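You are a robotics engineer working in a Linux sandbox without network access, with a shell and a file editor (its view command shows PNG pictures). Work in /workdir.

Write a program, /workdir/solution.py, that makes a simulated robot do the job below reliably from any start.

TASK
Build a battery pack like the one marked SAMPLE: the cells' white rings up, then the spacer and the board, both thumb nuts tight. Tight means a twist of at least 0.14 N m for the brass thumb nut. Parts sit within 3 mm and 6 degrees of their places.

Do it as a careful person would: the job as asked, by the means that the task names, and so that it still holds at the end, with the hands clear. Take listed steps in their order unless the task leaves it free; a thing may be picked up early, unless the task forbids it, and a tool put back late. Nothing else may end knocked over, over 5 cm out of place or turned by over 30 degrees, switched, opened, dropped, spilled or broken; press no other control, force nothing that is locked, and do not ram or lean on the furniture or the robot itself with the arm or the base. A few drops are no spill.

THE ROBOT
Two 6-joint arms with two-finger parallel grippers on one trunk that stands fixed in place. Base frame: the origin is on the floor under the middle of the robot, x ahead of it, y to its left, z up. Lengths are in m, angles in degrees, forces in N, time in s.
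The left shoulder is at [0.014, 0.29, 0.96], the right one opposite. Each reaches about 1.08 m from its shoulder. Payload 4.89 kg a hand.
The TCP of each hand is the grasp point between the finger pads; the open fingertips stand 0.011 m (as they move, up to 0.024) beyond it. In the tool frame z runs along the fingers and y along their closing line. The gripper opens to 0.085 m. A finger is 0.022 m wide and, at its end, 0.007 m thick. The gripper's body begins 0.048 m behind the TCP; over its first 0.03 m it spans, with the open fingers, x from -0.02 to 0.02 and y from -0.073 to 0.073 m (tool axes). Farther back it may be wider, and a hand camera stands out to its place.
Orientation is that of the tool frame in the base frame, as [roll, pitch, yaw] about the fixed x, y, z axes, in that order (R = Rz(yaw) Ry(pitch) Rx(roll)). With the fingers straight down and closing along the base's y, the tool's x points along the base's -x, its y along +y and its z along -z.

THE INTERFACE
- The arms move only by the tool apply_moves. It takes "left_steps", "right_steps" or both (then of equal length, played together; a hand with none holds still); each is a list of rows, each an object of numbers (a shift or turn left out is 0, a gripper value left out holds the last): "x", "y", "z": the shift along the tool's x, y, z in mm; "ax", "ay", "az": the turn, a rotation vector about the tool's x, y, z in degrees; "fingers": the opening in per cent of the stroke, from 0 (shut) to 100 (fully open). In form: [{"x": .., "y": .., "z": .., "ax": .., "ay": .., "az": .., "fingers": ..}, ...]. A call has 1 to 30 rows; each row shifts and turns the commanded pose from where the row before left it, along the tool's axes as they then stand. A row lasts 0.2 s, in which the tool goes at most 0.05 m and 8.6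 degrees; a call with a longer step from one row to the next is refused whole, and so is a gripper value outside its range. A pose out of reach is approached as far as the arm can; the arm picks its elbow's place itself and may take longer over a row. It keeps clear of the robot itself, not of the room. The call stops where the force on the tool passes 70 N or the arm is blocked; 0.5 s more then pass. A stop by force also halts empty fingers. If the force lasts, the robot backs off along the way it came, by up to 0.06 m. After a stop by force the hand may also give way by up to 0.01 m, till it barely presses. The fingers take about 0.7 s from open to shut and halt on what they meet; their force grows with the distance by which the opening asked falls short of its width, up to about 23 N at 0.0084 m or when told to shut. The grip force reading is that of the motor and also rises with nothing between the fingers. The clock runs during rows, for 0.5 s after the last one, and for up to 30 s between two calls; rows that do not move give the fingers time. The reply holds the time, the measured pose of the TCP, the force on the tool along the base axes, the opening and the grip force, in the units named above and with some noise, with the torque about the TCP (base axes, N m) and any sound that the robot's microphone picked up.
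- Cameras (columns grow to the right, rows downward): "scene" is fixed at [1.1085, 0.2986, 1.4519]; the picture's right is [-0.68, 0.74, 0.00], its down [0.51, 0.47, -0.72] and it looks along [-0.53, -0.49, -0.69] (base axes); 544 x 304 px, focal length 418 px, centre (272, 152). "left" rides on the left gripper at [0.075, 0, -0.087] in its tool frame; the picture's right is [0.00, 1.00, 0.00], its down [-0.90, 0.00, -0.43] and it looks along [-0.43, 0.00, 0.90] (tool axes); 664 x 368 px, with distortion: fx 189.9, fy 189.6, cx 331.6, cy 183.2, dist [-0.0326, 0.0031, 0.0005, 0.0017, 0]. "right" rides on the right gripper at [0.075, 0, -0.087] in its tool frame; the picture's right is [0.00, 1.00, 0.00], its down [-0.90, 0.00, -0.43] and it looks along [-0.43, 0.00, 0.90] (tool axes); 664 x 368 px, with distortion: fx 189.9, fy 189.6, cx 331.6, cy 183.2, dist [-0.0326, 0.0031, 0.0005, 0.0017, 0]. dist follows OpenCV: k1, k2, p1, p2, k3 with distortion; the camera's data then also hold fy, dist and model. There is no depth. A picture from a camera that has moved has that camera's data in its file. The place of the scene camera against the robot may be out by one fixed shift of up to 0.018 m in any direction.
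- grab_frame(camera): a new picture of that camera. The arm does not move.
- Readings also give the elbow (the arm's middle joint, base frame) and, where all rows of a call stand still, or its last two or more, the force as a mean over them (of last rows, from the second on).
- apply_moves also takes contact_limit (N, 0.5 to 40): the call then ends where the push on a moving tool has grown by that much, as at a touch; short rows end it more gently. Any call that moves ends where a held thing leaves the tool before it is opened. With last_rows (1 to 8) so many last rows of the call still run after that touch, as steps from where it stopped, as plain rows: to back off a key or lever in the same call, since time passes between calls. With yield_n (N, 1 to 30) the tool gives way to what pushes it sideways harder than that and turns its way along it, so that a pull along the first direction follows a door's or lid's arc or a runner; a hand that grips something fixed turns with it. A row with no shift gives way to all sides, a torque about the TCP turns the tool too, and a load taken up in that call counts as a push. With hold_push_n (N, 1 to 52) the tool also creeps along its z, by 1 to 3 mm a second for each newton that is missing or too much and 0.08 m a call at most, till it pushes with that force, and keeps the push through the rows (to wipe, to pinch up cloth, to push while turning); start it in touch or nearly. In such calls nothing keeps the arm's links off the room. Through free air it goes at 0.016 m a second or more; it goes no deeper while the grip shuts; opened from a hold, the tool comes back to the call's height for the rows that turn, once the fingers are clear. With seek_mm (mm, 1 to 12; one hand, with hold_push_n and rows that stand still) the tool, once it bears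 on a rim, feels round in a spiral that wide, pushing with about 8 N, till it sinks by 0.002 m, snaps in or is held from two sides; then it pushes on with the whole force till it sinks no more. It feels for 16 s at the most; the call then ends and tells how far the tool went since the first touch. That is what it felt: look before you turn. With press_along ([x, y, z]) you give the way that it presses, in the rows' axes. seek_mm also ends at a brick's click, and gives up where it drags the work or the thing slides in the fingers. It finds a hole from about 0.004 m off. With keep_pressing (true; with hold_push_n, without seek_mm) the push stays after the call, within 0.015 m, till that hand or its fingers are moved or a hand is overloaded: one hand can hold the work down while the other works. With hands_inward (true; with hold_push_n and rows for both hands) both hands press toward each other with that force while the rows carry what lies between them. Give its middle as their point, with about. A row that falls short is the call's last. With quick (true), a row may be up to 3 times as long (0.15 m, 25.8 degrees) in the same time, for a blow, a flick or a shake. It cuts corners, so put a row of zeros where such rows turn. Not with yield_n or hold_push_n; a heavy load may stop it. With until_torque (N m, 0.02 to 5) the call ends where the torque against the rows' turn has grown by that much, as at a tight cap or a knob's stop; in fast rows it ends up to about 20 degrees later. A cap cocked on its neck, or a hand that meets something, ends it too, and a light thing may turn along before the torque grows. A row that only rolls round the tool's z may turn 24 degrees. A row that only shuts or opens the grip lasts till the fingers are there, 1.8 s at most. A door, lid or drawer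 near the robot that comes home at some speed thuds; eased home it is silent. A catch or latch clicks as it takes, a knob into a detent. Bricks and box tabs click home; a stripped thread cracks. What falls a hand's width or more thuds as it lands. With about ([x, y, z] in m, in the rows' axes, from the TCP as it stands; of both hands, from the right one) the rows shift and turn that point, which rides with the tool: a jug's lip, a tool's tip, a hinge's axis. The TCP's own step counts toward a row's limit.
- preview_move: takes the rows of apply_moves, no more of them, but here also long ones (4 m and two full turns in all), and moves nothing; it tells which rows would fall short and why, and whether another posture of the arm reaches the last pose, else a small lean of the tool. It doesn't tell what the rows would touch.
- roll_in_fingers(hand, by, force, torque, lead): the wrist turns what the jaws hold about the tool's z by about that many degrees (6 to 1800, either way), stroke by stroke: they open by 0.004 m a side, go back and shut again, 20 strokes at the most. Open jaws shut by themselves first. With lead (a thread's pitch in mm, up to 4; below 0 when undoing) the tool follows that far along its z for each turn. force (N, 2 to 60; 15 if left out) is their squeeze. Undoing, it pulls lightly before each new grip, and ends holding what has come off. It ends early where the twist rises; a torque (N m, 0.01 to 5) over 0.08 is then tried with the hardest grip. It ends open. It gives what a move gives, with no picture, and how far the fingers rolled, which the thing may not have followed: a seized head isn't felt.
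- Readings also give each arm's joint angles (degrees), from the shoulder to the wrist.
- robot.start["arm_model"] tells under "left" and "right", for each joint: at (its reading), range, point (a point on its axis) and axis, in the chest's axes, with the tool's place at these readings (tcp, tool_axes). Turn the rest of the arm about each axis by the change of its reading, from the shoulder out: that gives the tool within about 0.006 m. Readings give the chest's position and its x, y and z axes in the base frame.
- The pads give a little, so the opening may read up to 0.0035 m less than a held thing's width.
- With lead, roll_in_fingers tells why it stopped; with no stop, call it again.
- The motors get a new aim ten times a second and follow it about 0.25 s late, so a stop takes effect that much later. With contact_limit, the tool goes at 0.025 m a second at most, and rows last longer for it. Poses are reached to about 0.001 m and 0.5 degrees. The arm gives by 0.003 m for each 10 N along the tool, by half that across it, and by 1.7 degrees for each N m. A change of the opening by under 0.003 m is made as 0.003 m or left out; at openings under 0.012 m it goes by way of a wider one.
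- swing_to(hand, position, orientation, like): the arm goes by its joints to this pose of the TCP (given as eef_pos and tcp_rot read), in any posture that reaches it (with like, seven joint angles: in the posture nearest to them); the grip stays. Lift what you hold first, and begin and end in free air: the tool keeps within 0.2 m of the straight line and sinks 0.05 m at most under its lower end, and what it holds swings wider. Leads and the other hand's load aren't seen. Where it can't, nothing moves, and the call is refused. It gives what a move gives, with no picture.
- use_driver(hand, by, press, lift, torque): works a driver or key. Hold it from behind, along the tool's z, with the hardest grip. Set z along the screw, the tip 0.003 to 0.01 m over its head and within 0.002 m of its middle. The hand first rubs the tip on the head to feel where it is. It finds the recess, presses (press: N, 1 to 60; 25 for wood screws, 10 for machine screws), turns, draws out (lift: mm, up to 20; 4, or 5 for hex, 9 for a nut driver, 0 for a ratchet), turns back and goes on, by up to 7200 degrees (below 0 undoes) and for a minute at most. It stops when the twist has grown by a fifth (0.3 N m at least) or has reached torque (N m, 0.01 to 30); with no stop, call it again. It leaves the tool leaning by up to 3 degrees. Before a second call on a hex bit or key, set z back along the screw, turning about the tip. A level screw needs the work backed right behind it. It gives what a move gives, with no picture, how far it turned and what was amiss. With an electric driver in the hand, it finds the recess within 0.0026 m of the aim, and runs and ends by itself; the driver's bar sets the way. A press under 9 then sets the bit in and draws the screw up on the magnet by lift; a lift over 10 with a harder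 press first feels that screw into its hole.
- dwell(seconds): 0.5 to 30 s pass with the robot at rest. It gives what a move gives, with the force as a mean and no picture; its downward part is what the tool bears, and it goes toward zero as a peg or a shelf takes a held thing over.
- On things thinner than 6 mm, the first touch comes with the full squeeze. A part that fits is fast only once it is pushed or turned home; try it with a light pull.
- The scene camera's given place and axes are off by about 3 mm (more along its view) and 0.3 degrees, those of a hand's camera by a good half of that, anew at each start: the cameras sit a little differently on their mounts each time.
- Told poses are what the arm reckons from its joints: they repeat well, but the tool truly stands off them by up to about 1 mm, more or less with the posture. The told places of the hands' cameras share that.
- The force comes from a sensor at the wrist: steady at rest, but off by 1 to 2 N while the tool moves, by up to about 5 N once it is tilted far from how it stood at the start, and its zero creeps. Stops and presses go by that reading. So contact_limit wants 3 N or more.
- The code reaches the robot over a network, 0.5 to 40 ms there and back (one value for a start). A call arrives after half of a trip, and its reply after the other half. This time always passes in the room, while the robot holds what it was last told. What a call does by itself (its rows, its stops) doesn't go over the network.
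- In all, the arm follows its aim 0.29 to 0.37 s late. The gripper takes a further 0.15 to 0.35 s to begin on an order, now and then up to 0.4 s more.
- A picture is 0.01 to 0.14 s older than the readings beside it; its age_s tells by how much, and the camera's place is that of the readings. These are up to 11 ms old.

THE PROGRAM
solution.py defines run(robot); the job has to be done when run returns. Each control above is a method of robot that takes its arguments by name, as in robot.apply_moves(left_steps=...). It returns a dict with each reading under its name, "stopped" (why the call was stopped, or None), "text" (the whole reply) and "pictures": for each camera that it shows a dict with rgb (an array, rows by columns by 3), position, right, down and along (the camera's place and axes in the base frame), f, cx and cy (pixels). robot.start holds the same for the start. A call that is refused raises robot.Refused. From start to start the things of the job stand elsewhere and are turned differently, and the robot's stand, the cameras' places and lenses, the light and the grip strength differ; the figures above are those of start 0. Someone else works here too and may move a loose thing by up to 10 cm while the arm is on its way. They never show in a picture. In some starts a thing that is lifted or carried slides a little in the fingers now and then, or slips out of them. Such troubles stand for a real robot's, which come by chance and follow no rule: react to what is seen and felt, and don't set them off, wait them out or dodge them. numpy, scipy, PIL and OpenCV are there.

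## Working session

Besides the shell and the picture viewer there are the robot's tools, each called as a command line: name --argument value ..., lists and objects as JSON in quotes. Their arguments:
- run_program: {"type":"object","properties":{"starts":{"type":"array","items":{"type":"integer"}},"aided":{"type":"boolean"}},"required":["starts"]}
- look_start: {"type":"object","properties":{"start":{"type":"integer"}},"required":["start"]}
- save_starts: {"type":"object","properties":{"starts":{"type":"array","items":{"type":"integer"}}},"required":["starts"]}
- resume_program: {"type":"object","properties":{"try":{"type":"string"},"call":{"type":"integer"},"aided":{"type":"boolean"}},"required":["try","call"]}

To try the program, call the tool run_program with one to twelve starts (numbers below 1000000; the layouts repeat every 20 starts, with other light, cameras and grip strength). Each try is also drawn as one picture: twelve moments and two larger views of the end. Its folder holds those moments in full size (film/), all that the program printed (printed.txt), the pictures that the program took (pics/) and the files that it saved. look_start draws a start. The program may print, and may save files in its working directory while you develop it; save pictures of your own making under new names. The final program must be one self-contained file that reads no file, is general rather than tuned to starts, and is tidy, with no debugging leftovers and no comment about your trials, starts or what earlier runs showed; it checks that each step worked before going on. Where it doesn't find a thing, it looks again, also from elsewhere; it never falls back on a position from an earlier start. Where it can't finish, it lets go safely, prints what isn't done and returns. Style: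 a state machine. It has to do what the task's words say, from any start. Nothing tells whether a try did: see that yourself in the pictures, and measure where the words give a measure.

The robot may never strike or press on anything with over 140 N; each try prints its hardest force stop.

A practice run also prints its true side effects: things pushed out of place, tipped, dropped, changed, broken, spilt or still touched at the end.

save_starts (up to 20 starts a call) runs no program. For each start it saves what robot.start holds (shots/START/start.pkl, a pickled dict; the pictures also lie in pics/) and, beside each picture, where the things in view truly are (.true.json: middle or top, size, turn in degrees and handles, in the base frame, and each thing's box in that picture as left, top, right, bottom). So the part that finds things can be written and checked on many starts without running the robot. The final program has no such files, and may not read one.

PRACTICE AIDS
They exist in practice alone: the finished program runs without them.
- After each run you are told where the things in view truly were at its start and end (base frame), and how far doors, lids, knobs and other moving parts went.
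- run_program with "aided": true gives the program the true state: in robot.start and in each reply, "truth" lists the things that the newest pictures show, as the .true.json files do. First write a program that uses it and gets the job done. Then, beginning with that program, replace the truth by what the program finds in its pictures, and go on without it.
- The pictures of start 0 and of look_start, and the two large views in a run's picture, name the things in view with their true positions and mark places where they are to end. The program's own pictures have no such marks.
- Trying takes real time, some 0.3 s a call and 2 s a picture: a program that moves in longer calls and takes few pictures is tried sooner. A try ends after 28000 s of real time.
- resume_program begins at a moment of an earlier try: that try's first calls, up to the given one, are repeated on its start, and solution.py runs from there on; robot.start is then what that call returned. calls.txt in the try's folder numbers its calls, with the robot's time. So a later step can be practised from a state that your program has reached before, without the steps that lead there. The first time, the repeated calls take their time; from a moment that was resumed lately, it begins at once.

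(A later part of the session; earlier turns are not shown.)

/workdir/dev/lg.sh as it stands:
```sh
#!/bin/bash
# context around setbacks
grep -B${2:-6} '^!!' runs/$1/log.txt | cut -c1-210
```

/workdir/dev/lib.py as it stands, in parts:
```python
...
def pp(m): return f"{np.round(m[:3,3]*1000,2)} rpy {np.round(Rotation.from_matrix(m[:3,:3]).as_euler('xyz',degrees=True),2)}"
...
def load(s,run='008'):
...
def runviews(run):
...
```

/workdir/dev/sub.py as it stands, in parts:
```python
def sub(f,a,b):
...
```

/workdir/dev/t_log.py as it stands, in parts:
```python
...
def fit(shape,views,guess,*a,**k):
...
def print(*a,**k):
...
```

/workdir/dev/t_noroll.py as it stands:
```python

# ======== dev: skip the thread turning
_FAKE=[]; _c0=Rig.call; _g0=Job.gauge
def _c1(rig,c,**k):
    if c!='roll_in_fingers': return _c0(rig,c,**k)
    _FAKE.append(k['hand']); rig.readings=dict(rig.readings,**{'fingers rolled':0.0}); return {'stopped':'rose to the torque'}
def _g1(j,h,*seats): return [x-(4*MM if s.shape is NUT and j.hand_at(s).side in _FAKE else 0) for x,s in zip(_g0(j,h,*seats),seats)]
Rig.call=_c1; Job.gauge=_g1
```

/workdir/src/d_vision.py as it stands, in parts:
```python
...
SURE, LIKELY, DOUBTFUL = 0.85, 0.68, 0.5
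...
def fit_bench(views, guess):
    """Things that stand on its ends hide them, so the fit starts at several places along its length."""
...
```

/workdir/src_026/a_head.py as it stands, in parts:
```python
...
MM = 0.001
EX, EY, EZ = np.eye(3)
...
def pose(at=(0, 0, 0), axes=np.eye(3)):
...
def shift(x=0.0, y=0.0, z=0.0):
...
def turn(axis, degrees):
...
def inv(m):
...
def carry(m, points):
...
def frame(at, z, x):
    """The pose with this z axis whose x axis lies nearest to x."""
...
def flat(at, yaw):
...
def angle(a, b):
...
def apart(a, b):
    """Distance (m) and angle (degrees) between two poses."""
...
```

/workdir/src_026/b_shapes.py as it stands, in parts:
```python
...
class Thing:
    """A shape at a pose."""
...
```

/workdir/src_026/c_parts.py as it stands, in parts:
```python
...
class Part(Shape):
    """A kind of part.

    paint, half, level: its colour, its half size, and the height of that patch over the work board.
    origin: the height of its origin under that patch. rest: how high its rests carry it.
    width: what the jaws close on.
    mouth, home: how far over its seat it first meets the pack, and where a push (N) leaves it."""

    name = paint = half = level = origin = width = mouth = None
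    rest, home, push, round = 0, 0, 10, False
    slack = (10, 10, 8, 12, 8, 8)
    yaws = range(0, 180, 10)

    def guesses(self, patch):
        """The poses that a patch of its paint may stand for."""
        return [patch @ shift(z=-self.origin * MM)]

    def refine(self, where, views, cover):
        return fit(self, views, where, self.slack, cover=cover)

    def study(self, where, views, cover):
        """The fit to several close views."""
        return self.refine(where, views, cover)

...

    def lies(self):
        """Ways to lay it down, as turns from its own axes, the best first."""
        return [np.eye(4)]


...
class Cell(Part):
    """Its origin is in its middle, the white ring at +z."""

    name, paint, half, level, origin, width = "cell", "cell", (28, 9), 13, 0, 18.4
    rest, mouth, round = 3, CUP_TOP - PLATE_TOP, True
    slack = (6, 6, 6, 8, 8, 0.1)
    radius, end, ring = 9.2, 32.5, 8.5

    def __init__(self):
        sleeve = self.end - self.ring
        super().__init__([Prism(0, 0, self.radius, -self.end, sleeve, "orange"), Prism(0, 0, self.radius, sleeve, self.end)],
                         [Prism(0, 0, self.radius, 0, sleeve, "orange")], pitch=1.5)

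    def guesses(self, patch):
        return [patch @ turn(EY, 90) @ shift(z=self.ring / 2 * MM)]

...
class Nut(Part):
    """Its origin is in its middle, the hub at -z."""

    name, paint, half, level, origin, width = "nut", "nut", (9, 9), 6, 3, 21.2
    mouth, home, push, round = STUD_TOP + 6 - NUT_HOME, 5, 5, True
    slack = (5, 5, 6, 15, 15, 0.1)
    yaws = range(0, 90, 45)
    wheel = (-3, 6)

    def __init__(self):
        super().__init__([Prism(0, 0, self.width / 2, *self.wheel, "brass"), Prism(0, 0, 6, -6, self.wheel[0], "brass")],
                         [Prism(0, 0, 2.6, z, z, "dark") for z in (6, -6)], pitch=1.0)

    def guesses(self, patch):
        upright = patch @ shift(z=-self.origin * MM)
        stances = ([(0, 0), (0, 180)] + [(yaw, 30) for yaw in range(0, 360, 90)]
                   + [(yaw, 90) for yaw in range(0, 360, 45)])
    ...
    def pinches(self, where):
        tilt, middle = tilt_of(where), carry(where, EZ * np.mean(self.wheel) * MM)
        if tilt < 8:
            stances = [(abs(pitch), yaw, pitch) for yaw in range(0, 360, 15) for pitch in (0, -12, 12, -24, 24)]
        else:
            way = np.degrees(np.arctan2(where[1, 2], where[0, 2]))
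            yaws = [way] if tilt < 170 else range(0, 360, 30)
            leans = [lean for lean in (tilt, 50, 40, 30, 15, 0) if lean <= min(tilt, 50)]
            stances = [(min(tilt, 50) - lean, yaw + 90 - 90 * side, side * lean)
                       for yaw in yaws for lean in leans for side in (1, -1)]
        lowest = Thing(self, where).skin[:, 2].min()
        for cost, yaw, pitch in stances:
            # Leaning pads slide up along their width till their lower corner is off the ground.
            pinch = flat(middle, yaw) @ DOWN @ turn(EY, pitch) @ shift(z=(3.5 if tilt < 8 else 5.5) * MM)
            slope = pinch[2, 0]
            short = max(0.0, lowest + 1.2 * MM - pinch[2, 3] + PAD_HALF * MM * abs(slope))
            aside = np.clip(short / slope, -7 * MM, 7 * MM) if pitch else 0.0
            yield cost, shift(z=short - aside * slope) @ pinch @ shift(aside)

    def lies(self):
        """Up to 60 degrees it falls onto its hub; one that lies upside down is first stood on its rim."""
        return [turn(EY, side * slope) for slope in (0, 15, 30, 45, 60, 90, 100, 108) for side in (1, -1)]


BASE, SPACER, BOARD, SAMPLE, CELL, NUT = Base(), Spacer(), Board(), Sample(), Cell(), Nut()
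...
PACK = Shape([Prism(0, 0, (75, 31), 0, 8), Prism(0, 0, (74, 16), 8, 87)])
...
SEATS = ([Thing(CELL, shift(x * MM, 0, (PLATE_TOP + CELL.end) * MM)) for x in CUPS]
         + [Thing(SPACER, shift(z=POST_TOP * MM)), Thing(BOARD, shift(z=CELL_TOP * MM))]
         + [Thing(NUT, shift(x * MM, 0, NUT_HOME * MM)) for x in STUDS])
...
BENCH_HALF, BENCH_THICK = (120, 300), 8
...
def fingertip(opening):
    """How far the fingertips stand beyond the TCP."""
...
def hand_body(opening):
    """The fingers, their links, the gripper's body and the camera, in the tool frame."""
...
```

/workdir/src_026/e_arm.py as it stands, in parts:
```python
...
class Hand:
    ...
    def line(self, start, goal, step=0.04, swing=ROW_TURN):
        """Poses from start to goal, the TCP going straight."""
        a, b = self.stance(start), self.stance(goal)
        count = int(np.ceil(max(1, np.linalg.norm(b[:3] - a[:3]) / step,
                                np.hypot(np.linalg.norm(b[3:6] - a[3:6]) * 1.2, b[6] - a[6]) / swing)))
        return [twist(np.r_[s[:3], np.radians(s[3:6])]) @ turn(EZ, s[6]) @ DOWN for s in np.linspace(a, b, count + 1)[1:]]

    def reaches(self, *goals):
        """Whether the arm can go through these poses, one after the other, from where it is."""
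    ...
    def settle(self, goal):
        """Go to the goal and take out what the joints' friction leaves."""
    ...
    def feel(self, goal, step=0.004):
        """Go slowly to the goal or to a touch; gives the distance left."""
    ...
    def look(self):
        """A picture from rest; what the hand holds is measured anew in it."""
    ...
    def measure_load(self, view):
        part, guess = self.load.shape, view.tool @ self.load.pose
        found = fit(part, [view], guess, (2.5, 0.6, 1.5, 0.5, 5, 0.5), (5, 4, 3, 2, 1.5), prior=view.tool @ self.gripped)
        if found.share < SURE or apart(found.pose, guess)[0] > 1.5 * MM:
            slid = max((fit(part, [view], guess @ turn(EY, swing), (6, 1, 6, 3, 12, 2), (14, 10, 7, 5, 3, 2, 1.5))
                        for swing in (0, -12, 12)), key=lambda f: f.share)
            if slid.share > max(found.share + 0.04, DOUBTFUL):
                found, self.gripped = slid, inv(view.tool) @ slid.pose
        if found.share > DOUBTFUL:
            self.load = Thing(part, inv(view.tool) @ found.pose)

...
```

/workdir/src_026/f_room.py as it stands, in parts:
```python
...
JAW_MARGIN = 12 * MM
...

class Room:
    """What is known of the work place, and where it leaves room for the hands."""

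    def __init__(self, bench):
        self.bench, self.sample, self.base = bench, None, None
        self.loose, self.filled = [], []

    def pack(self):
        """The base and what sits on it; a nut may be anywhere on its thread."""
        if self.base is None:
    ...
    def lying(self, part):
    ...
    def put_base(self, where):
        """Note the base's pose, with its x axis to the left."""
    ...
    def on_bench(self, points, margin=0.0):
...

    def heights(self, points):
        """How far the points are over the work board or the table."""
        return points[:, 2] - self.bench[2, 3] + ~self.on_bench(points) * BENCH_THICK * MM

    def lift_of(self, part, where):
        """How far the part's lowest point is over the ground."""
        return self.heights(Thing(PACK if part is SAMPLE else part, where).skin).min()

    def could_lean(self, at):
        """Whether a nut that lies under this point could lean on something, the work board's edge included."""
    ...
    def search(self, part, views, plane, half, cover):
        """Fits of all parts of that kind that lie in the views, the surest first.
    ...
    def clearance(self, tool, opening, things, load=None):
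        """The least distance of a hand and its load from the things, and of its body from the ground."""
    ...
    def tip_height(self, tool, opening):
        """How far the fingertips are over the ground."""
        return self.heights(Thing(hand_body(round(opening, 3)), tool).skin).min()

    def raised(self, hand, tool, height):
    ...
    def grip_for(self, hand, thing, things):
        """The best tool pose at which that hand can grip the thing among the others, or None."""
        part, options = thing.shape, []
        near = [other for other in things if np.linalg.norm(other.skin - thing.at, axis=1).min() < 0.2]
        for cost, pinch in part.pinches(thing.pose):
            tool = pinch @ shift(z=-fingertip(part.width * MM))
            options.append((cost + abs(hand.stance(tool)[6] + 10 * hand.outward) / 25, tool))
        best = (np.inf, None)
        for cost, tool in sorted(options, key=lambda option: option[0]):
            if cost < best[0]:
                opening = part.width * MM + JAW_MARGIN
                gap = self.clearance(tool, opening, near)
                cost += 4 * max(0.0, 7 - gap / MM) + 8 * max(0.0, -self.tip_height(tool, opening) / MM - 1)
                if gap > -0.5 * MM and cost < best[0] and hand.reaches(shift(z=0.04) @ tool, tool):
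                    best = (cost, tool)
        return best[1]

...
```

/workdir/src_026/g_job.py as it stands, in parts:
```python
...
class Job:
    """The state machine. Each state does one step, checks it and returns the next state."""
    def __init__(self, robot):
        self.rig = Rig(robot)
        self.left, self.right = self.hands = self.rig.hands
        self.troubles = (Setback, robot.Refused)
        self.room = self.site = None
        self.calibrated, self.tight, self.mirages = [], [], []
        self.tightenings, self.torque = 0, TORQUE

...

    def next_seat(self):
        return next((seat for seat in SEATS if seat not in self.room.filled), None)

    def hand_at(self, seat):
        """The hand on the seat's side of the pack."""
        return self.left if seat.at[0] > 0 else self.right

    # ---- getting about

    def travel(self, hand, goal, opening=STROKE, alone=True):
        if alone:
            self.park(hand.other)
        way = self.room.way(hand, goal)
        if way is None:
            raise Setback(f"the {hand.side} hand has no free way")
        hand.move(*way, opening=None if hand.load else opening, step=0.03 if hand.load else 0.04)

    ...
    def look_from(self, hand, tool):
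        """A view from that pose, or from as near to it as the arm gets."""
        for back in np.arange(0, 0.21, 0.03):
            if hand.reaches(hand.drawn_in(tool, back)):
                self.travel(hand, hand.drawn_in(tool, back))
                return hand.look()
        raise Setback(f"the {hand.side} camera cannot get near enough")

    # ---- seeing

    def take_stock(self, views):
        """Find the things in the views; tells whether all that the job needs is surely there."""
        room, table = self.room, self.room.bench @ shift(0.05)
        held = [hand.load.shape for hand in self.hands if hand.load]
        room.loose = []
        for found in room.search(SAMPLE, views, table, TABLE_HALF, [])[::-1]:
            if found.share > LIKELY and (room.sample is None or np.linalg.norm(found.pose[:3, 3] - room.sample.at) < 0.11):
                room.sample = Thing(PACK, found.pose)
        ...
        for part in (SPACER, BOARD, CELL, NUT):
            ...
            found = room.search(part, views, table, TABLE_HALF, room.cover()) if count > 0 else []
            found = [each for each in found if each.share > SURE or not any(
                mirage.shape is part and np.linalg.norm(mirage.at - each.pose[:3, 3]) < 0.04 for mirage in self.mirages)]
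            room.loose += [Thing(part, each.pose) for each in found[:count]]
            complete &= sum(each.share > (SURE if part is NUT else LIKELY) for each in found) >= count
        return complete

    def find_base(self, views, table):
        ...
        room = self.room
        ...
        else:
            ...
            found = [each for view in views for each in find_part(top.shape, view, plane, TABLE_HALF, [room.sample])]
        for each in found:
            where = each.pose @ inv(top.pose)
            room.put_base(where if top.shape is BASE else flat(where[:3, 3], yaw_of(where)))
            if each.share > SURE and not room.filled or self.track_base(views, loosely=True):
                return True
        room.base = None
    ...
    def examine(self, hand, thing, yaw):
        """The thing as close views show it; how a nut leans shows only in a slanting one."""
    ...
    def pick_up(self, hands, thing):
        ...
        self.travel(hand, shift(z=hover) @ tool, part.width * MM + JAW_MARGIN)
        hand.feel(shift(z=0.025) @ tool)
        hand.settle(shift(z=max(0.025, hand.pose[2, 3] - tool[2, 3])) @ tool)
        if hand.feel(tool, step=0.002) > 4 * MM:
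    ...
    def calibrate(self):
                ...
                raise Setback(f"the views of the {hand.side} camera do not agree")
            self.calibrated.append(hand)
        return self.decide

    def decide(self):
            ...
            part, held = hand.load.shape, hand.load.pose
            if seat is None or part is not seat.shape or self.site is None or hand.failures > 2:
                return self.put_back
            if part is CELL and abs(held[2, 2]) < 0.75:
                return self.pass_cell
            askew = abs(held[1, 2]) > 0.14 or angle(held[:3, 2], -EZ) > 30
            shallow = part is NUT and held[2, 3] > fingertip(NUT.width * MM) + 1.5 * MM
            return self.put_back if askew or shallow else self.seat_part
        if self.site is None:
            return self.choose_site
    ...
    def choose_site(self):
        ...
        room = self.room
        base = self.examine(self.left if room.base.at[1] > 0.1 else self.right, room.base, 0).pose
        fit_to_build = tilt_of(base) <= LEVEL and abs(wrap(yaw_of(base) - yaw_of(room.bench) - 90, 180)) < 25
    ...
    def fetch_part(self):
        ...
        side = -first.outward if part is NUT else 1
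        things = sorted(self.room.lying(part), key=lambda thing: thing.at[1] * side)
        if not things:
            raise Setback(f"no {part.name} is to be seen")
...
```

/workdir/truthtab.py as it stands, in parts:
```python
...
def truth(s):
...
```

```bash
cd /workdir && cat > /tmp/e2.py <<'E'
exec(open('/workdir/dev/sub.py').read())
# bench refit after calibration
sub('g_job.py','''        self.calibrated, self.tight, self.mirages = [], [], []
''','''        self.calibrated, self.tight, self.mirages = {}, [], []
''')
sub('g_job.py','''            self.calibrated.append(hand)
        return self.decide
''','''            self.calibrated[hand] = views
        room.bench = fit_bench(sum(self.calibrated.values(), []), room.bench)
        return self.survey
''')
# line
sub('e_arm.py','''        count = int(np.ceil(max(1, np.linalg.norm(b[:3] - a[:3]) / step,
                                np.hypot(np.linalg.norm(b[3:6] - a[3:6]) * 1.2, b[6] - a[6]) / swing)))
''','''        distance, lean, yaw = map(np.linalg.norm, np.split(b - a, (3, 6)))
        count = int(np.ceil(max(1, distance / step, (lean + yaw) / swing)))
''')
# slides
sub('e_arm.py','''            slid = max((fit(part, [view], guess @ turn(EY, swing), (6, 1, 6, 3, 12, 2), (14, 10, 7, 5, 3, 2, 1.5))
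                        for swing in (0, -12, 12)), key=lambda f: f.share)
''','''            slips = [turn(EY, swing) for swing in (0, -12, 12)] + part.slides
            slid = max((fit(part, [view], guess @ slip, (6, 1, 6, 3, 12, 2), (14, 10, 7, 5, 3, 2, 1.5)) for slip in slips),
                       key=lambda each: each.share)
''')
sub('c_parts.py','''    width: what the jaws close on.
''','''    width: what the jaws close on. slides: how it may be shifted along them.
''')
sub('c_parts.py','''    yaws = range(0, 180, 10)

    def guesses(self, patch):
        """The poses''','''    yaws = range(0, 180, 10)
    slides = [shift(side * x * MM) for x in (12, 24, 36, 48, 60) for side in (1, -1)]

    def guesses(self, patch):
        """The poses''')
sub('c_parts.py','''    def lies(self):
        """Ways to lay it down, as turns''','''    def well_held(self, held):
        """Whether it can be worked with when it has this pose in the tool frame."""
        return abs(held[1, 2]) < 0.14 and angle(held[:3, 2], -EZ) < 30 and abs(held[0, 3]) < 36 * MM

    def lies(self):
        """Ways to lay it down, as turns''')
sub('c_parts.py','''    radius, end, ring = 9.2, 32.5, 8.5
''','''    slides = [shift(z=side * z * MM) for z in (10, 20, 30) for side in (1, -1)]
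    radius, end, ring = 9.2, 32.5, 8.5
''')
sub('c_parts.py','''    def lies(self):
        return [turn(EY, side * slope) for slope in (90, 60, 45)''','''    def crosswise(self, held):
        return abs(held[2, 2]) < 0.75

    def well_held(self, held):
        """Crosswise, it has to leave its ring's half free for the other hand."""
        pads = carry(inv(held), EZ * (fingertip(self.width * MM) - 5 * MM))
        return pads[2] < -2 * MM if self.crosswise(held) else super().well_held(held)

    def lies(self):
        return [turn(EY, side * slope) for slope in (90, 60, 45)''')
sub('c_parts.py','''    yaws = range(0, 90, 45)
    wheel''','''    yaws = range(0, 90, 45)
    slides = []
    wheel''')
sub('c_parts.py','''            yield cost, shift(z=short - aside * slope) @ pinch @ shift(aside)
''','''            yield cost, shift(z=short - aside * slope) @ pinch @ shift(aside)
            if not pitch:
                yield from ((cost + 20, pinch @ shift(x * MM)) for x in (-5, 5))

    def well_held(self, held):
        return super().well_held(held) and held[2, 3] < fingertip(self.width * MM) + 1.5 * MM
''')
sub('g_job.py','''            if seat is None or part is not seat.shape or self.site is None or hand.failures > 2:
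                return self.put_back
            if part is CELL and abs(held[2, 2]) < 0.75:
                return self.pass_cell
            askew = abs(held[1, 2]) > 0.14 or angle(held[:3, 2], -EZ) > 30
            shallow = part is NUT and held[2, 3] > fingertip(NUT.width * MM) + 1.5 * MM
            return self.put_back if askew or shallow else self.seat_part
''','''            wanted = seat is not None and part is seat.shape and self.site is not None
            if not wanted or hand.failures > 2 or not part.well_held(held):
                return self.put_back
            return self.pass_cell if part is CELL and CELL.crosswise(held) else self.seat_part
''')
# ground
sub('f_room.py','''        self.loose, self.filled = [], []
''','''        self.loose, self.filled, self.failed_grips = [], [], []
''')
sub('f_room.py','''    def heights(self, points):
        """How far the points are over the work board or the table."""
        return points[:, 2] - self.bench[2, 3] + ~self.on_bench(points) * BENCH_THICK * MM
''','''    def heights(self, points, margin=0.0):
        """How far the points are over the work board or, outside it and on its margin, over the table."""
        return points[:, 2] - self.bench[2, 3] + ~self.on_bench(points, margin) * BENCH_THICK * MM
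''')
sub('f_room.py','''where).skin).min()

    def could_lean''','''where).skin, 2 * MM).min()

    def could_lean''')
sub('f_room.py','''        return self.heights(Thing(hand_body(round(opening, 3)), tool).skin).min()
''','''        return self.heights(Thing(hand_body(round(opening, 3)), tool).skin, -2 * MM).min()
''')
sub('f_room.py','''        best = (np.inf, None)
        for cost, tool in sorted(options, key=lambda option: option[0]):
            if cost < best[0]:
                opening = part.width * MM + JAW_MARGIN
                gap = self.clearance(tool, opening, near)
                cost += 4 * max(0.0, 7 - gap / MM) + 8 * max(0.0, -self.tip_height(tool, opening) / MM - 1)
                if gap > -0.5 * MM and cost < best[0] and hand.reaches(shift(z=0.04) @ tool, tool):
''','''        best, opening = (np.inf, None), part.width * MM + JAW_MARGIN
        ground = np.clip(self.lift_of(part, thing.pose), -2 * MM, 2 * MM)
        for cost, tool in sorted(options, key=lambda option: option[0]):
            if cost < best[0]:
                sunk = max(0.0, ground - self.tip_height(tool, opening))
                tool = shift(z=sunk) @ tool
                gap = self.clearance(tool, opening, near)
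                repeats = sum(alike(tool, failed) for failed in self.failed_grips)
                cost += 4 * max(0.0, 7 - gap / MM) + 6 * (sunk / MM) ** 2 + 30 * repeats
                if gap > -0.5 * MM and cost < best[0] and hand.reaches(shift(z=0.04) @ tool, tool):
''')
sub('f_room.py','''class Room:
''','''def alike(a, b):
    """Whether two tool poses put the fingers in nearly the same place."""
    return any((np.array(apart(a, b @ turn(EZ, yaw))) < (8 * MM, 14)).all() for yaw in (0, 180))


class Room:
''')
sub('g_job.py','''        hand.feel(shift(z=0.025) @ tool)
        hand.settle(shift(z=max''','''        room.failed_grips.append(tool)
        hand.feel(shift(z=0.025) @ tool)
        hand.settle(shift(z=max''')
sub('g_job.py','''        hand.look()
        return hand
''','''        hand.look()
        room.failed_grips.pop()
        return hand
''')
E
python3 /tmp/e2.py && dev/build.sh '[a-g]' dev/t_log.py dev/t_noroll.py; dev/lg.sh 026_start207 7 | head -40; dev/lg.sh 026_start208 7 | head -40
```

```text
built 1850
  take right base w=0.0227 held [-0.6, 0.0, 31.9] rpy [180.0, -0.1, 180.0] tool [763.7, -137.1, 776.7] rpy [-179.7, 0.1, -180.0]
    inhand share 0.95/115
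  look #17 right [12, 47, 74, 122, 90, 12] base held [-0.2, 0.2, 31.6] rpy [180.0, -1.9, 179.8] d [-0.4, 0.2, 0.3, -0.0, 1.8, 0.2]
== set_base t=93.1 cpu=17 mem=144 call=59
  site [25.0, -10.0, 0.0] rpy [0.0, 0.0, 90.0]
    inhand share 0.98/118
  look #18 right [13, 39, 91, 131, 88, -77] base held [-0.4, 0.1, 31.4] rpy [180.0, -1.8, 179.9] d [0.2, -0.0, 0.3, 0.0, -0.1, -0.0]
!! Setback in set_base: the base has left the right hand
--
== fetch_part t=427.3 cpu=37 mem=153 call=277
  look #55 right [-7, 27, 98, 125, 90, 70]
  look #56 right [-1, 33, 89, 122, 90, 76]
  search spacer views [55, 56] [([725, -295, 745], 0.98)]
  examine spacer [724.5, -293.9, 748.3] rpy [-0.7, -0.0, 103.2] moved [-0.4, 2.7, 2.7] best [(0.98, 1)]
  feel right left [0.0, -0.2, -0.3, -0.0, 0.1, 0.1] F [-0.2, 0.4, -0.5] 
  feel right left [-0.6, 0.6, -5.5, 0.0, -0.3, 0.1] F [0.1, 0.8, 0.0] STOP
!! Setback in fetch_part: the fingers met something on their way to the spacer
--
  look #90 right [16, 26, 102, 140, 94, 16]
  base True [679.2, -126.9, 746.7] rpy [-0.0, -0.0, 89.9] d [-0.3, -0.7, -0.2, -0.0, -0.0, 0.2] share 0.98/102
  gauge ['nut'] [4.2] shares [(0.78, 53), (0.77, 51)]
== inspect t=742.6 cpu=65 mem=165 call=487
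  look #91 right [16, 26, 102, 139, 94, 16]
  base True [679.6, -126.7, 746.7] rpy [-0.0, -0.0, 90.0] d [0.2, -0.4, -0.0, -0.0, 0.0, 0.2] share 0.99/101
  gauge ['board', 'nut', 'nut'] [0.8, 4.0, 4.0] shares [(0.99, 159), (0.8, 49), (0.79, 46), (0.77, 48), (0.76, 47)]
!! The pack is built and both nuts are tight.
== fetch_part t=413.5 cpu=27 mem=145 call=261
  look #53 right [11, 28, 96, 125, 90, -86]
  look #54 right [6, 33, 88, 121, 90, -90]
  search spacer views [53, 54] [([708, -214, 745], 0.96)]
  examine spacer [708.5, -215.2, 748.3] rpy [-0.9, 0.6, 97.4] moved [1.8, -2.8, 3.4] best [(0.93, 1)]
  feel right left [0.2, -0.1, -0.3, -0.1, 0.0, -0.0] F [-1.1, 0.4, 0.6] 
  feel right left [0.4, -0.2, -5.4, 0.1, -0.1, -0.0] F [-0.8, 0.6, 1.3] STOP
!! Setback in fetch_part: the fingers met something on their way to the spacer
--
  look #88 right [30, 32, 91, 134, 95, 24]
  base True [647.4, 29.8, 746.6] rpy [-0.0, -0.0, 95.1] d [0.2, 0.1, 0.0, -0.0, 0.0, 0.2] share 1.00/103
  gauge ['nut'] [4.1] shares [(0.82, 63), (0.82, 61)]
== inspect t=741.3 cpu=53 mem=164 call=472
  look #89 right [30, 32, 90, 134, 95, 25]
  base True [647.2, 29.7, 746.6] rpy [-0.0, -0.0, 95.1] d [-0.0, 0.3, -0.0, 0.0, -0.0, 0.0] share 1.00/104
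  gauge ['board', 'nut', 'nut'] [0.8, 4.6, 4.2] shares [(0.97, 156), (0.94, 74), (0.94, 74), (0.84, 66), (0.82, 64)]
!! The pack is built and both nuts are tight.
```

```bash
cd /workdir && grep -A12 '^!! Setback' runs/026_start207/log.txt | grep -E 'Setback|search (spacer|base)|base ' | cut -c1-200; grep -A12 '^!! Setback' runs/026_start208/log.txt | grep -E 'Setback|search spacer' | cut -c1-200; sed -n 55,66p runs/026_start207/calls.txt | cut -c1-250; dev/lg.sh 026_start204 5 | head -60
```

```text
!! Setback in set_base: the base has left the right hand
  search base views [19, 20] [([678, -126, 745], 0.99)]
  search spacer views [19, 20] [([725, -297, 746], 0.98)]
!! Setback in fetch_part: the fingers met something on their way to the spacer
  base True [677.1, -127.0, 747.5] rpy [-0.0, 0.0, 90.0] d [0.4, 0.7, -0.4, -0.0, -0.0, 0.0] share 1.00/272
  search spacer views [57, 58] [([721, -344, 745], 0.97)]
!! Setback in fetch_part: the fingers met something on their way to the spacer
  search spacer views [55, 56] [([715, -162, 746], 0.99)]
55 84.4 s apply_moves
56 85.2 s apply_moves
57 86.0 s apply_moves
58 89.5 s apply_moves
59 90.7 s apply_moves
60 92.1 s apply_moves
61 93.1 s apply_moves
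62 93.1 s grab_frame
63 97.0 s apply_moves
64 98.0 s apply_moves
65 98.0 s grab_frame
66 99.8 s apply_moves
== set_base t=99.4 cpu=18 mem=145 call=59
  site [85.0, -10.0, 0.0] rpy [0.0, 0.0, 90.0]
    inhand share 0.75/81
  look #18 right [24, 54, 62, 116, 90, 114] base held [0.2, 0.6, 30.9] rpy [-180.0, 2.8, 0.5] d [0.2, -0.3, 0.8, 0.0, -2.5, -0.5]
  feel right left [-1.2, 0.5, -13.9, 0.2, 1.1, 0.3] F [0.3, 0.6, -0.4] STOP
!! Setback in set_base: the base met something on its way down
--
== fetch_part t=627.3 cpu=46 mem=153 call=386
  look #75 left [20, 50, 58, 108, 90, 5]
  look #76 left [5, 54, 50, 105, 90, -10]
  look #77 left [9, 46, 65, 112, 90, -6]
  search nut views [75, 76, 77] []
!! Setback in fetch_part: the nut is not where it was
--
  look #79 right [16, 15, 97, 122, 93, 16]
  search sample views [78, 79] [([739, 17, 742], 0.96), ([731, 233, 742], 0.96)]
  base True [734.8, 20.2, 748.2] rpy [-0.0, 0.0, 88.8] d [-0.1, 1.4, 0.7, 0.0, 0.0, 0.0] share 1.00/226
  search nut views [78, 79] [([735, 121, 749], 0.92), ([546, -222, 752], 0.68), ([545, -194, 752], 0.63), ([545, -173, 752], 0.62)]
== fetch_part t=652.1 cpu=53 mem=171 call=405
!! Setback in fetch_part: no hand can get at the nut
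--
== fetch_part t=672.2 cpu=60 mem=171 call=415
  look #82 left [20, 50, 59, 109, 90, 6]
  look #83 left [5, 55, 50, 104, 90, -10]
  look #84 left [9, 46, 65, 111, 90, -5]
  search nut views [82, 83, 84] []
!! Setback in fetch_part: the nut is not where it was
--
  gauge ['nut'] [4.5] shares [(0.69, 40), (0.77, 44)]
== inspect t=851.8 cpu=77 mem=172 call=523
  look #100 right [26, 40, 76, 128, 96, 27]
  base True [737.3, 20.8, 747.0] rpy [-0.0, -0.0, 89.3] d [0.0, 0.0, 0.2, -0.0, -0.0, -0.0] share 1.00/105
  gauge ['board', 'nut', 'nut'] [1.1, 4.7, 4.3] shares [(0.99, 159), (0.83, 64), (0.83, 64), (0.75, 48), (0.78, 47)]
!! The pack is built and both nuts are tight.
```

```bash
cd /workdir && cat dev/vw.py; python3 dev/vw.py v/b2.png 1 2 026_start204:75,76,77,78; grep -n -A14 'look #7[89]' runs/026_start204/log.txt | cut -c1-200 | head -50
```

```text
# usage: vw.py out scale cols run:view ...
import sys,pickle,cv2,numpy as np
sys.path.insert(0,'/workdir/dev'); from mont import mont
ims=[];C={}
for a in sys.argv[4:]:
    r,ns=a.split(':')
    if r not in C: C={r:pickle.load(open(f'/workdir/runs/{r}/views.pkl','rb'))}
    for n in ns.split(','):
        im=C[r]['views'][int(n)]['pic']['rgb']; im=np.ascontiguousarray((im if im.ndim==3 else cv2.imdecode(im,1))[...,::-1]); cv2.putText(im,f'{r} #{n}',(5,15),0,0.5,(0,0,255),1); ims.append(im)
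mont(ims,sys.argv[1],float(sys.argv[2]),int(sys.argv[3]))
255:  look #78 left [11, 11, 102, 123, 92, 11]
256:  look #79 right [16, 15, 97, 122, 93, 16]
257-  search sample views [78, 79] [([739, 17, 742], 0.96), ([731, 233, 742], 0.96)]
258-  base True [734.8, 20.2, 748.2] rpy [-0.0, 0.0, 88.8] d [-0.1, 1.4, 0.7, 0.0, 0.0, 0.0] share 1.00/226
259-  search nut views [78, 79] [([735, 121, 749], 0.92), ([546, -222, 752], 0.68), ([545, -194, 752], 0.63), ([545, -173, 752], 0.62)]
260-== fetch_part t=652.1 cpu=53 mem=171 call=405
261-!! Setback in fetch_part: no hand can get at the nut
262-== recover t=652.1 cpu=54 mem=171 call=405
263-== survey t=660.6 cpu=54 mem=171 call=407
264-  look #80 left [11, 12, 101, 123, 92, 11]
265-  look #81 right [16, 15, 97, 122, 92, 16]
266-  search sample views [80, 81] [([739, 24, 742], 0.96), ([731, 241, 742], 0.94)]
267-  base True [734.5, 20.1, 748.5] rpy [0.0, 0.0, 88.9] d [-0.1, 0.2, 0.3, 0.0, -0.0, 0.1] share 1.00/227
268-  search nut views [80, 81] [([799, 162, 739], 1.0), ([735, 121, 747], 0.92), ([546, -236, 752], 0.67), ([545, -174, 752], 0.67), ([545, -194, 752], 0.66)]
269-== fetch_part t=672.2 cpu=60 mem=171 call=415
270-  look #82 left [20, 50, 59, 109, 90, 6]
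```

View /workdir/v/b2.png

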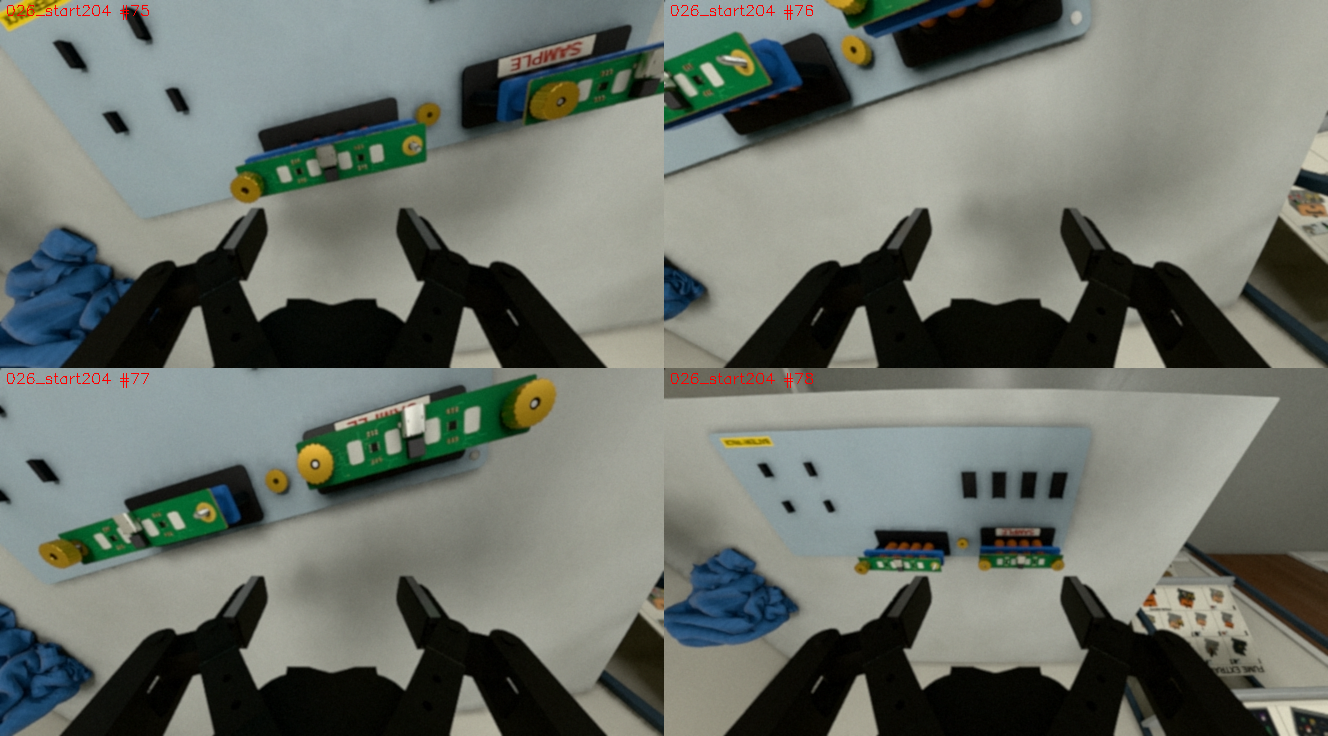

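```bash
cd /workdir && cat > dev/o26.py <<'E'
exec(''.join(open(f).read() for f in sorted(__import__('glob').glob('/workdir/src/[a-f]_*.py'))))
_src=open('/workdir/dev/lib.py').read().split('\n',2)[2]; import glob,pickle,sys; exec(_src)
import os,re; os.chdir('/workdir')
from truthtab import truth
for d in sorted(glob.glob('runs/026_start*/views.pkl')):
    run=d.split('/')[1]; s=int(run.split('start')[1])%20
    V,F=runviews(run)
    t=[t for t in truth(s) if t['name']=='pack work board'][0]; T=flat([*t['centre'][:2],.748],t['yaw']+90)
    t=[t for t in truth(s) if t['name']=='sample battery pack'][0]; S=flat([*t['centre'][:2],.748],t['yaw'])
    room=Room(T); out=[]
    for l in open(f'runs/{run}/log.txt'):
        m=re.match(r'  search sample views (\[.*?\])',l)
        if m and len(eval(m.group(1)))==2 and len(out)<3:
            vs=[V[n] for n in eval(m.group(1))]
            f=[f for f in room.search(SAMPLE,vs,T@shift(.05),(.3,.52),[]) if np.linalg.norm(f.pose[:3,3]-S[:3,3])<.11]
            if f:
                g=fit(SAMPLE,vs,f[0].pose,SAMPLE.slack)
                out.append(f"{np.round((f[0].pose-S)[:3,3]*1e3).astype(int).tolist()}>{np.round((g.pose-S)[:3,3]*1e3).astype(int).tolist()} {g.share:.2f}")
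    print(run,out)
E
python3 dev/o26.py
```

```text
026_start203 ['[-2, 0, 0]>[-1, 0, 0] 0.95', '[-2, 0, 0]>[-1, 0, 0] 0.96', '[-1, 0, 1]>[-2, 0, 0] 0.96']
026_start204 ['[-1, 0, 0]>[-3, 0, 2] 0.95', '[-2, 2, 0]>[-3, 0, 2] 0.95', '[-1, 0, 0]>[-2, 0, 1] 0.95']
026_start206 ['[-1, 0, 0]>[0, 1, -1] 0.96']
026_start207 ['[0, 1, 0]>[0, 0, 1] 0.96', '[1, 0, 0]>[0, 0, 1] 0.96', '[1, 0, 0]>[0, 0, 1] 0.96']
026_start208 ['[0, 0, 0]>[0, 0, 0] 0.96', '[0, 0, 0]>[0, 1, -1] 0.96']
026_start211 ['[0, 1, 0]>[-1, 0, 1] 0.95']
026_start212 ['[1, 0, 0]>[-1, 0, 1] 0.94', '[0, 0, 0]>[-1, -1, 1] 0.95', '[-1, 1, 0]>[-1, 0, 1] 0.96']
026_start213 ['[1, 0, 0]>[0, 0, 0] 0.95']
026_start214 ['[-1, 1, 0]>[-1, 0, 1] 0.93', '[0, 0, 0]>[-1, 0, 1] 0.95', '[-1, 2, 0]>[-2, 0, 1] 0.89']
026_start215 ['[1, 0, 0]>[0, 0, 1] 0.96']
026_start217 ['[-1, 1, 0]>[-3, 1, 1] 0.96']
026_start219 ['[1, 0, 0]>[0, 0, 0] 0.93', '[2, 1, 0]>[1, 1, -1] 0.92', '[-1, 0, 0]>[0, 1, -1] 0.88']
```

```bash
cd /workdir && cat > /tmp/e3.py <<'E'
exec(open('/workdir/dev/sub.py').read())
sub('g_job.py','''            found = [each for each in found if each.share > SURE or not any(
                mirage.shape is part and np.linalg.norm(mirage.at - each.pose[:3, 3]) < 0.04 for mirage in self.mirages)]
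            room.loose += [Thing(part, each.pose) for each in found[:count]]
''','''            for each in found:
                each.share *= 0.8 ** sum(mirage.shape is part and np.linalg.norm(mirage.at - each.pose[:3, 3]) < 0.04
                                         for mirage in self.mirages)
            room.loose += [Thing(part, each.pose) for each in sorted(found, key=lambda each: -each.share)[:count]]
''')
sub('g_job.py','''        """Find the things in the views; tells whether all that the job needs is surely there."""
''','''        """Find the things in the views; tells whether all that the job needs is surely there.

        A find counts less for each close look that has shown nothing at its place."""
''')
sub('g_job.py','''        things = sorted(self.room.lying(part), key=lambda thing: thing.at[1] * side)
''','''        if not any(map(self.can_get, self.room.lying(part))):
            for thing in self.room.lying(part):
                self.examine(self.hand_near(thing), thing, 0)
        things = sorted(self.room.lying(part), key=lambda thing: thing.at[1] * side)
''')
sub('g_job.py','''self.examine(self.left if room.base.at[1] > 0.1 else self.right, room.base, 0).pose''','''self.examine(self.hand_near(room.base), room.base, 0).pose''')
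sub('g_job.py','''    # ---- getting about
''','''    def hand_near(self, thing):
        return self.left if thing.at[1] > 0.1 else self.right

    # ---- getting about
''')
E
python3 /tmp/e3.py && dev/build.sh '[a-g]' dev/t_log.py dev/t_noroll.py
cat > dev/o27.py <<'E'
# in-hand fits: does the wider search jump?
exec(''.join(open(f).read() for f in sorted(__import__('glob').glob('/workdir/src/[a-f]_*.py'))))
_src=open('/workdir/dev/lib.py').read().split('\n',2)[2]; import glob,pickle,sys; exec(_src)
import os,re; os.chdir('/workdir')
P={p.name:p for p in (BASE,SPACER,BOARD,CELL,NUT)}
for d in sorted(glob.glob('runs/026_start*/views.pkl')):
    run=d.split('/')[1]
    V,F=runviews(run); out=[]
    for l in open(f'runs/{run}/log.txt'):
        m=re.match(r'  look #(\d+) \w+ \[.*?\] (\w+) held (\[.*?\]) rpy (\[.*?\])',l)
        if m and m.group(2)!='nut':
            v=V[int(m.group(1))]; part=P[m.group(2)]
            held=pose(np.array(eval(m.group(3)))*MM,Rotation.from_euler('xyz',eval(m.group(4)),degrees=True).as_matrix())
            g=v.tool@held
            f=fit(part,[v],g,(2.5,.6,1.5,.5,5,.5),(5,4,3,2,1.5))
            if f.share<.9:
                fs=[fit(part,[v],g@s,(6,1,6,3,12,2),(14,10,7,5,3,2,1.5)) for s in part.slides]
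                fs=[x for x in fs if apart(x.pose,g)[0]>6*MM]
                b=max(fs,key=lambda x:x.share) if fs else f
                out.append(f"#{m.group(1)} {part.name} {f.share:.2f}/{f.count} vs {b.share:.2f}/{b.count} at {apart(b.pose,g)[0]*1e3:.0f}"+(' JUMP' if b.share>f.share+.04 else ''))
    print(run,out)
E
python3 dev/o27.py
```

```text
built 1859
026_start203 ['#18 base 0.90/150 vs 0.62/48 at 27', '#56 cell 0.89/49 vs 0.83/38 at 9', '#74 spacer 0.87/165 vs 0.64/95 at 23']
026_start204 ['#18 base 0.78/84 vs 0.70/48 at 26', '#27 cell 0.70/37 vs 0.85/39 at 13 JUMP', '#35 cell 0.89/64 vs 0.63/40 at 7', '#43 cell 0.89/63 vs 0.71/56 at 7', '#51 cell 0.76/37 vs 0.87/46 at 10 JUMP', '#54 cell 0.88/69 vs 0.64/39 at 16', '#60 spacer 0.88/168 vs 0.68/101 at 24']
026_start206 ['#24 cell 0.87/47 vs 0.85/40 at 13', '#31 cell 0.89/64 vs 0.65/42 at 6', '#48 cell 0.86/44 vs 0.86/37 at 9', '#51 cell 0.86/59 vs 0.82/68 at 14', '#57 spacer 0.87/166 vs 0.66/98 at 24']
026_start207 ['#53 cell 0.87/58 vs 0.85/57 at 7', '#63 spacer 0.89/168 vs 0.67/98 at 23']
026_start208 ['#18 base 0.88/107 vs 0.70/42 at 34', '#51 cell 0.89/63 vs 0.69/59 at 14', '#61 spacer 0.89/169 vs 0.66/104 at 24']
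026_start211 ['#34 cell 0.74/51 vs 1.00/87 at 22 JUMP', '#42 cell 0.90/61 vs 0.94/65 at 14 JUMP', '#48 cell 0.89/49 vs 0.85/39 at 13', '#51 cell 0.89/62 vs 0.82/68 at 15', '#57 spacer 0.88/168 vs 0.72/98 at 24']
026_start212 ['#23 cell 0.89/49 vs 0.85/41 at 13', '#24 cell 0.80/43 vs 0.86/42 at 13 JUMP', '#48 cell 0.87/45 vs 0.85/41 at 13', '#57 spacer 0.85/160 vs 0.68/96 at 23']
026_start213 ['#18 base 0.89/130 vs 0.66/43 at 30', '#26 cell 0.82/54 vs 0.93/84 at 30 JUMP', '#34 cell 0.85/58 vs 0.84/62 at 8', '#42 cell 0.84/58 vs 0.68/54 at 15', '#51 cell 0.88/63 vs 0.89/82 at 30', '#61 spacer 0.86/164 vs 0.66/97 at 24']
026_start214 ['#25 cell 0.88/66 vs 0.66/44 at 6', '#34 cell 0.89/64 vs 0.65/42 at 7', '#51 spacer 0.89/170 vs 0.66/99 at 23']
026_start215 ['#48 cell 0.89/50 vs 0.85/40 at 12', '#51 cell 0.88/61 vs 0.88/60 at 6', '#55 spacer 0.86/164 vs 0.61/91 at 24', '#57 spacer 0.86/163 vs 0.69/104 at 24']
026_start217 ['#24 base 0.87/110 vs 0.67/61 at 13', '#64 spacer 0.88/167 vs 0.69/102 at 23']
026_start219 ['#18 base 0.89/136 vs 0.68/50 at 25', '#24 cell 0.81/43 vs 0.85/41 at 13 JUMP', '#48 cell 0.75/40 vs 0.85/41 at 13 JUMP', '#51 cell 0.86/61 vs 0.67/42 at 11', '#55 spacer 0.69/138 vs 0.94/254 at 24 JUMP', '#56 spacer 0.72/144 vs 0.93/251 at 24 JUMP', '#57 spacer 0.60/121 vs 0.86/232 at 24 JUMP', '#59 spacer 0.70/139 vs 0.95/251 at 24 JUMP', '#60 spacer 0.73/146 vs 0.97/258 at 24 JUMP', '#61 spacer 0.61/122 vs 0.84/222 at 24 JUMP', '#63 spacer 0.73/149 vs 0.96/253 at 24 JUMP', '#64 spacer 0.72/148 vs 0.98/258 at 24 JUMP', '#65 spacer 0.63/127 vs 0.83/220 at 24 JUMP', '#67 spacer 0.71/150 vs 0.95/249 at 24 JUMP', '#68 spacer 0.72/147 vs 0.88/233 at 24 JUMP']
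```

```bash
cd /workdir && cat > /tmp/e4.py <<'E'
exec(open('/workdir/dev/sub.py').read())
sub('c_parts.py','''    slides = [shift(z=side * z * MM) for z in (10, 20, 30) for side in (1, -1)]
''','')
sub('c_parts.py','''    slides = []
    wheel''','''    wheel''')
sub('c_parts.py','''    slides = [shift(side * x * MM) for x in (12, 24, 36, 48, 60) for side in (1, -1)]
''','')
sub('c_parts.py','''    width: what the jaws close on. slides: how it may be shifted along them.
''','''    width: what the jaws close on.
''')
sub('e_arm.py','''            slips = [turn(EY, swing) for swing in (0, -12, 12)] + part.slides
''','''            slips = [turn(EY, swing) for swing in (0, -12, 12)]
            slips += [shift(side * x * MM) for x in (12, 24, 36, 48, 60) for side in (1, -1) if not part.round]
''')
E
python3 /tmp/e4.py && dev/build.sh '[a-g]' dev/t_log.py dev/t_noroll.py; grep -n -B12 -m1 'fingers met' runs/026_start212/log.txt | cut -c1-220; ls dev/*.py | tr '\n' ' '
```

```text
built 1857
253-  look #79 right [4, 22, 92, 110, 90, 4]
254-  search sample views [75, 76, 78, 79] [([627, -33, 748], 0.99), ([679, 181, 748], 0.99)]
255-  base True [623.9, -30.1, 749.8] rpy [-0.0, -0.0, 90.0] d [-1.2, 1.7, 1.3, -0.0, -0.0, 0.0] share 0.80/430
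256-  search nut views [75, 76, 78, 79] [([739, -11, 749], 0.88), ([496, -220, 759], 0.73), ([498, -272, 759], 0.72), ([495, -253, 759], 0.64)]
257-== fetch_part t=667.4 cpu=70 mem=175 call=414
258-  look #80 left [23, 67, 25, 92, 90, 87]
259-  look #81 left [18, 39, 78, 117, 90, 83]
260-  look #82 left [23, 49, 60, 109, 90, 87]
261-  search nut views [80, 81, 82] [([740, -12, 751], 0.85)]
262-  examine nut [739.3, -11.8, 751.5] rpy [161.0, 88.0, 64.0] moved [0.3, -1.1, 2.4] best [(0.77, 92), (0.76, 92), (0.75, 92), (0.66, 88)]
263-  feel left left [-0.5, -0.1, 0.7, -0.2, -0.2, 0.1] F [0.8, -0.8, 1.8] 
264-  feel left left [3.5, 0.1, -4.0, 0.2, 0.2, 0.0] F [0.7, -1.0, 2.7] STOP
265:!! Setback in fetch_part: the fingers met something on their way to the nut
dev/ba.py dev/camchk.py dev/col.py dev/geo.py dev/homes.py dev/lib.py dev/m_all.py dev/m_cell.py dev/m_common.py dev/m_nut.py dev/m_res.py dev/mini.py dev/mont.py dev/o10.py dev/o11.py dev/o12.py dev/o13.py dev/o14.py dev/o15.py dev/o16.py dev/o2.py dev/o20.py dev/o21.py dev/o22.py dev/o23.py dev/o24.py dev/o25.py dev/o26.py dev/o27.py dev/o3.py dev/o4.py dev/o5.py dev/o6.py dev/o7.py dev/o8.py dev/o9.py dev/ortho.py dev/shapefit.py dev/sub.py dev/t_bench.py dev/t_check.py dev/t_collect.py dev/t_fine.py dev/t_log.py dev/t_noroll.py dev/t_nut9.py dev/v1.py dev/vw.py 
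```

```bash
cd /workdir && cat > dev/lib2.py <<'E'
import glob,pickle,sys,os,re,time
exec(''.join(open(f).read() for f in sorted(glob.glob('/workdir/src/[a-g]_*.py'))))
exec(open('/workdir/dev/lib.py').read().split('\n',2)[2]); os.chdir('/workdir')
from truthtab import truth
class Fake:
    Refused=KeyError
    def __init__(s,n): s.start=pickle.load(open(f'/workdir/shots/{n}/start.pkl','rb'))
def setup(s):
    job=Job(Fake(s)); g=lambda n:[t for t in truth(s) if t['name']==n][0]
    t=g('pack work board'); job.room=room=Room(flat([*t['centre'][:2],.748],t['yaw']+90))
    t=g('sample battery pack'); room.sample=Thing(PACK,flat([*t['centre'][:2],.748],t['yaw']))
    return job,room
def P(xyz,rpy): return pose(np.array(xyz)*MM,Rotation.from_euler('xyz',rpy,degrees=True).as_matrix())
E
cat > dev/o28.py <<'E'
exec(open('/workdir/dev/lib2.py').read())
job,room=setup(12); room.put_base(flat((.6239,-.0301,.748),90)); room.filled=SEATS[:7]
for nut in (Thing(NUT,P([739.3,-11.8,751.5],[161,88,64])),Thing(NUT,P([735.3,-11.8,746],[0,0,0])),Thing(NUT,P([735.3,-11.8,746],[180,0,0]))):
  room.loose=[nut]; room.failed_grips=[]
  print('nut in bench',pp(inv(room.bench)@nut.pose),room.lift_of(NUT,nut.pose))
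  for k in range(5):
    t0=time.time(); tool=room.grip_for(job.left,nut,room.things(nut)); room.failed_grips.append(tool)
    print('  ',pp(tool),'held',pp(inv(tool)@nut.pose),'tip',round(room.tip_height(tool,.0332)*1e3,1),round(time.time()-t0,2))
E
python3 dev/o28.py
```

```text
nut in bench [136.3   6.2   3.5] rpy [161.  88.  64.] 0.0007084684991299703
   [739.12 -13.29 771.99] rpy [180.     0.    83.01] held [ 1.5   0.   20.49] rpy [-19.   -88.    19.01] tip 0.7 0.11
   [739.12 -13.29 771.99] rpy [180.     0.    83.01] held [ 1.5   0.   20.49] rpy [-19.   -88.    19.01] tip 0.7 0.11
   [739.12 -13.29 771.99] rpy [180.     0.    83.01] held [ 1.5   0.   20.49] rpy [-19.   -88.    19.01] tip 0.7 0.1
   [739.12 -13.29 771.99] rpy [180.     0.    83.01] held [ 1.5   0.   20.49] rpy [-19.   -88.    19.01] tip 0.7 0.1
   [738.53 -18.07 774.04] rpy [180.   -15.    83.01] held [ 0.27  0.   23.41] rpy [-177.21  -76.88  177.13] tip 0.7 0.1
nut in bench [132.3   6.2  -2. ] rpy [0. 0. 0.] -6.938893903907228e-18
   [739.59 -11.8  768.48] rpy [180. -12. 180.] held [-0.48  0.   22.88] rpy [180.  12. 180.] tip 0.0 0.39
   [740.42 -13.17 767.78] rpy [180. -24. 165.] held [-4.01 -0.   22.05] rpy [173.43  23.13 163.65] tip 0.0 0.72
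   [740.42 -10.43 767.78] rpy [-180.  -24. -165.] held [-4.01  0.   22.05] rpy [-173.43   23.13 -163.65] tip 0.0 0.82
   [731.01 -11.8  769.63] rpy [180. -12.  -0.] held [-0.72 -0.   24.01] rpy [180. -12.  -0.] tip 0.0 1.18
   [739.59 -11.8  768.48] rpy [180. -12. 180.] held [-0.48  0.   22.88] rpy [180.  12. 180.] tip 0.0 1.18
nut in bench [132.3   6.2  -2. ] rpy [180.   0.   0.] -6.938893903907228e-18
   [737.24 -11.8  767.34] rpy [180. -15.  -0.] held [-7.4   0.   20.11] rpy [ -0. -15.  -0.] tip 2.0 0.65
   [733.36 -11.8  769.54] rpy [180. -15. 180.] held [-7.97  0.   22.23] rpy [ -0.  15. 180.] tip 0.0 0.79
   [740.3  -11.8  763.28] rpy [180.   0. 180.] held [ 5.    0.   17.28] rpy [ -0.   0. 180.] tip -0.0 0.85
   [737.24 -11.8  767.34] rpy [180. -15.  -0.] held [-7.4   0.   20.11] rpy [ -0. -15.  -0.] tip 2.0 0.97
   [733.36 -11.8  769.54] rpy [180. -15. 180.] held [-7.97  0.   22.23] rpy [ -0.  15. 180.] tip 0.0 1.26
```

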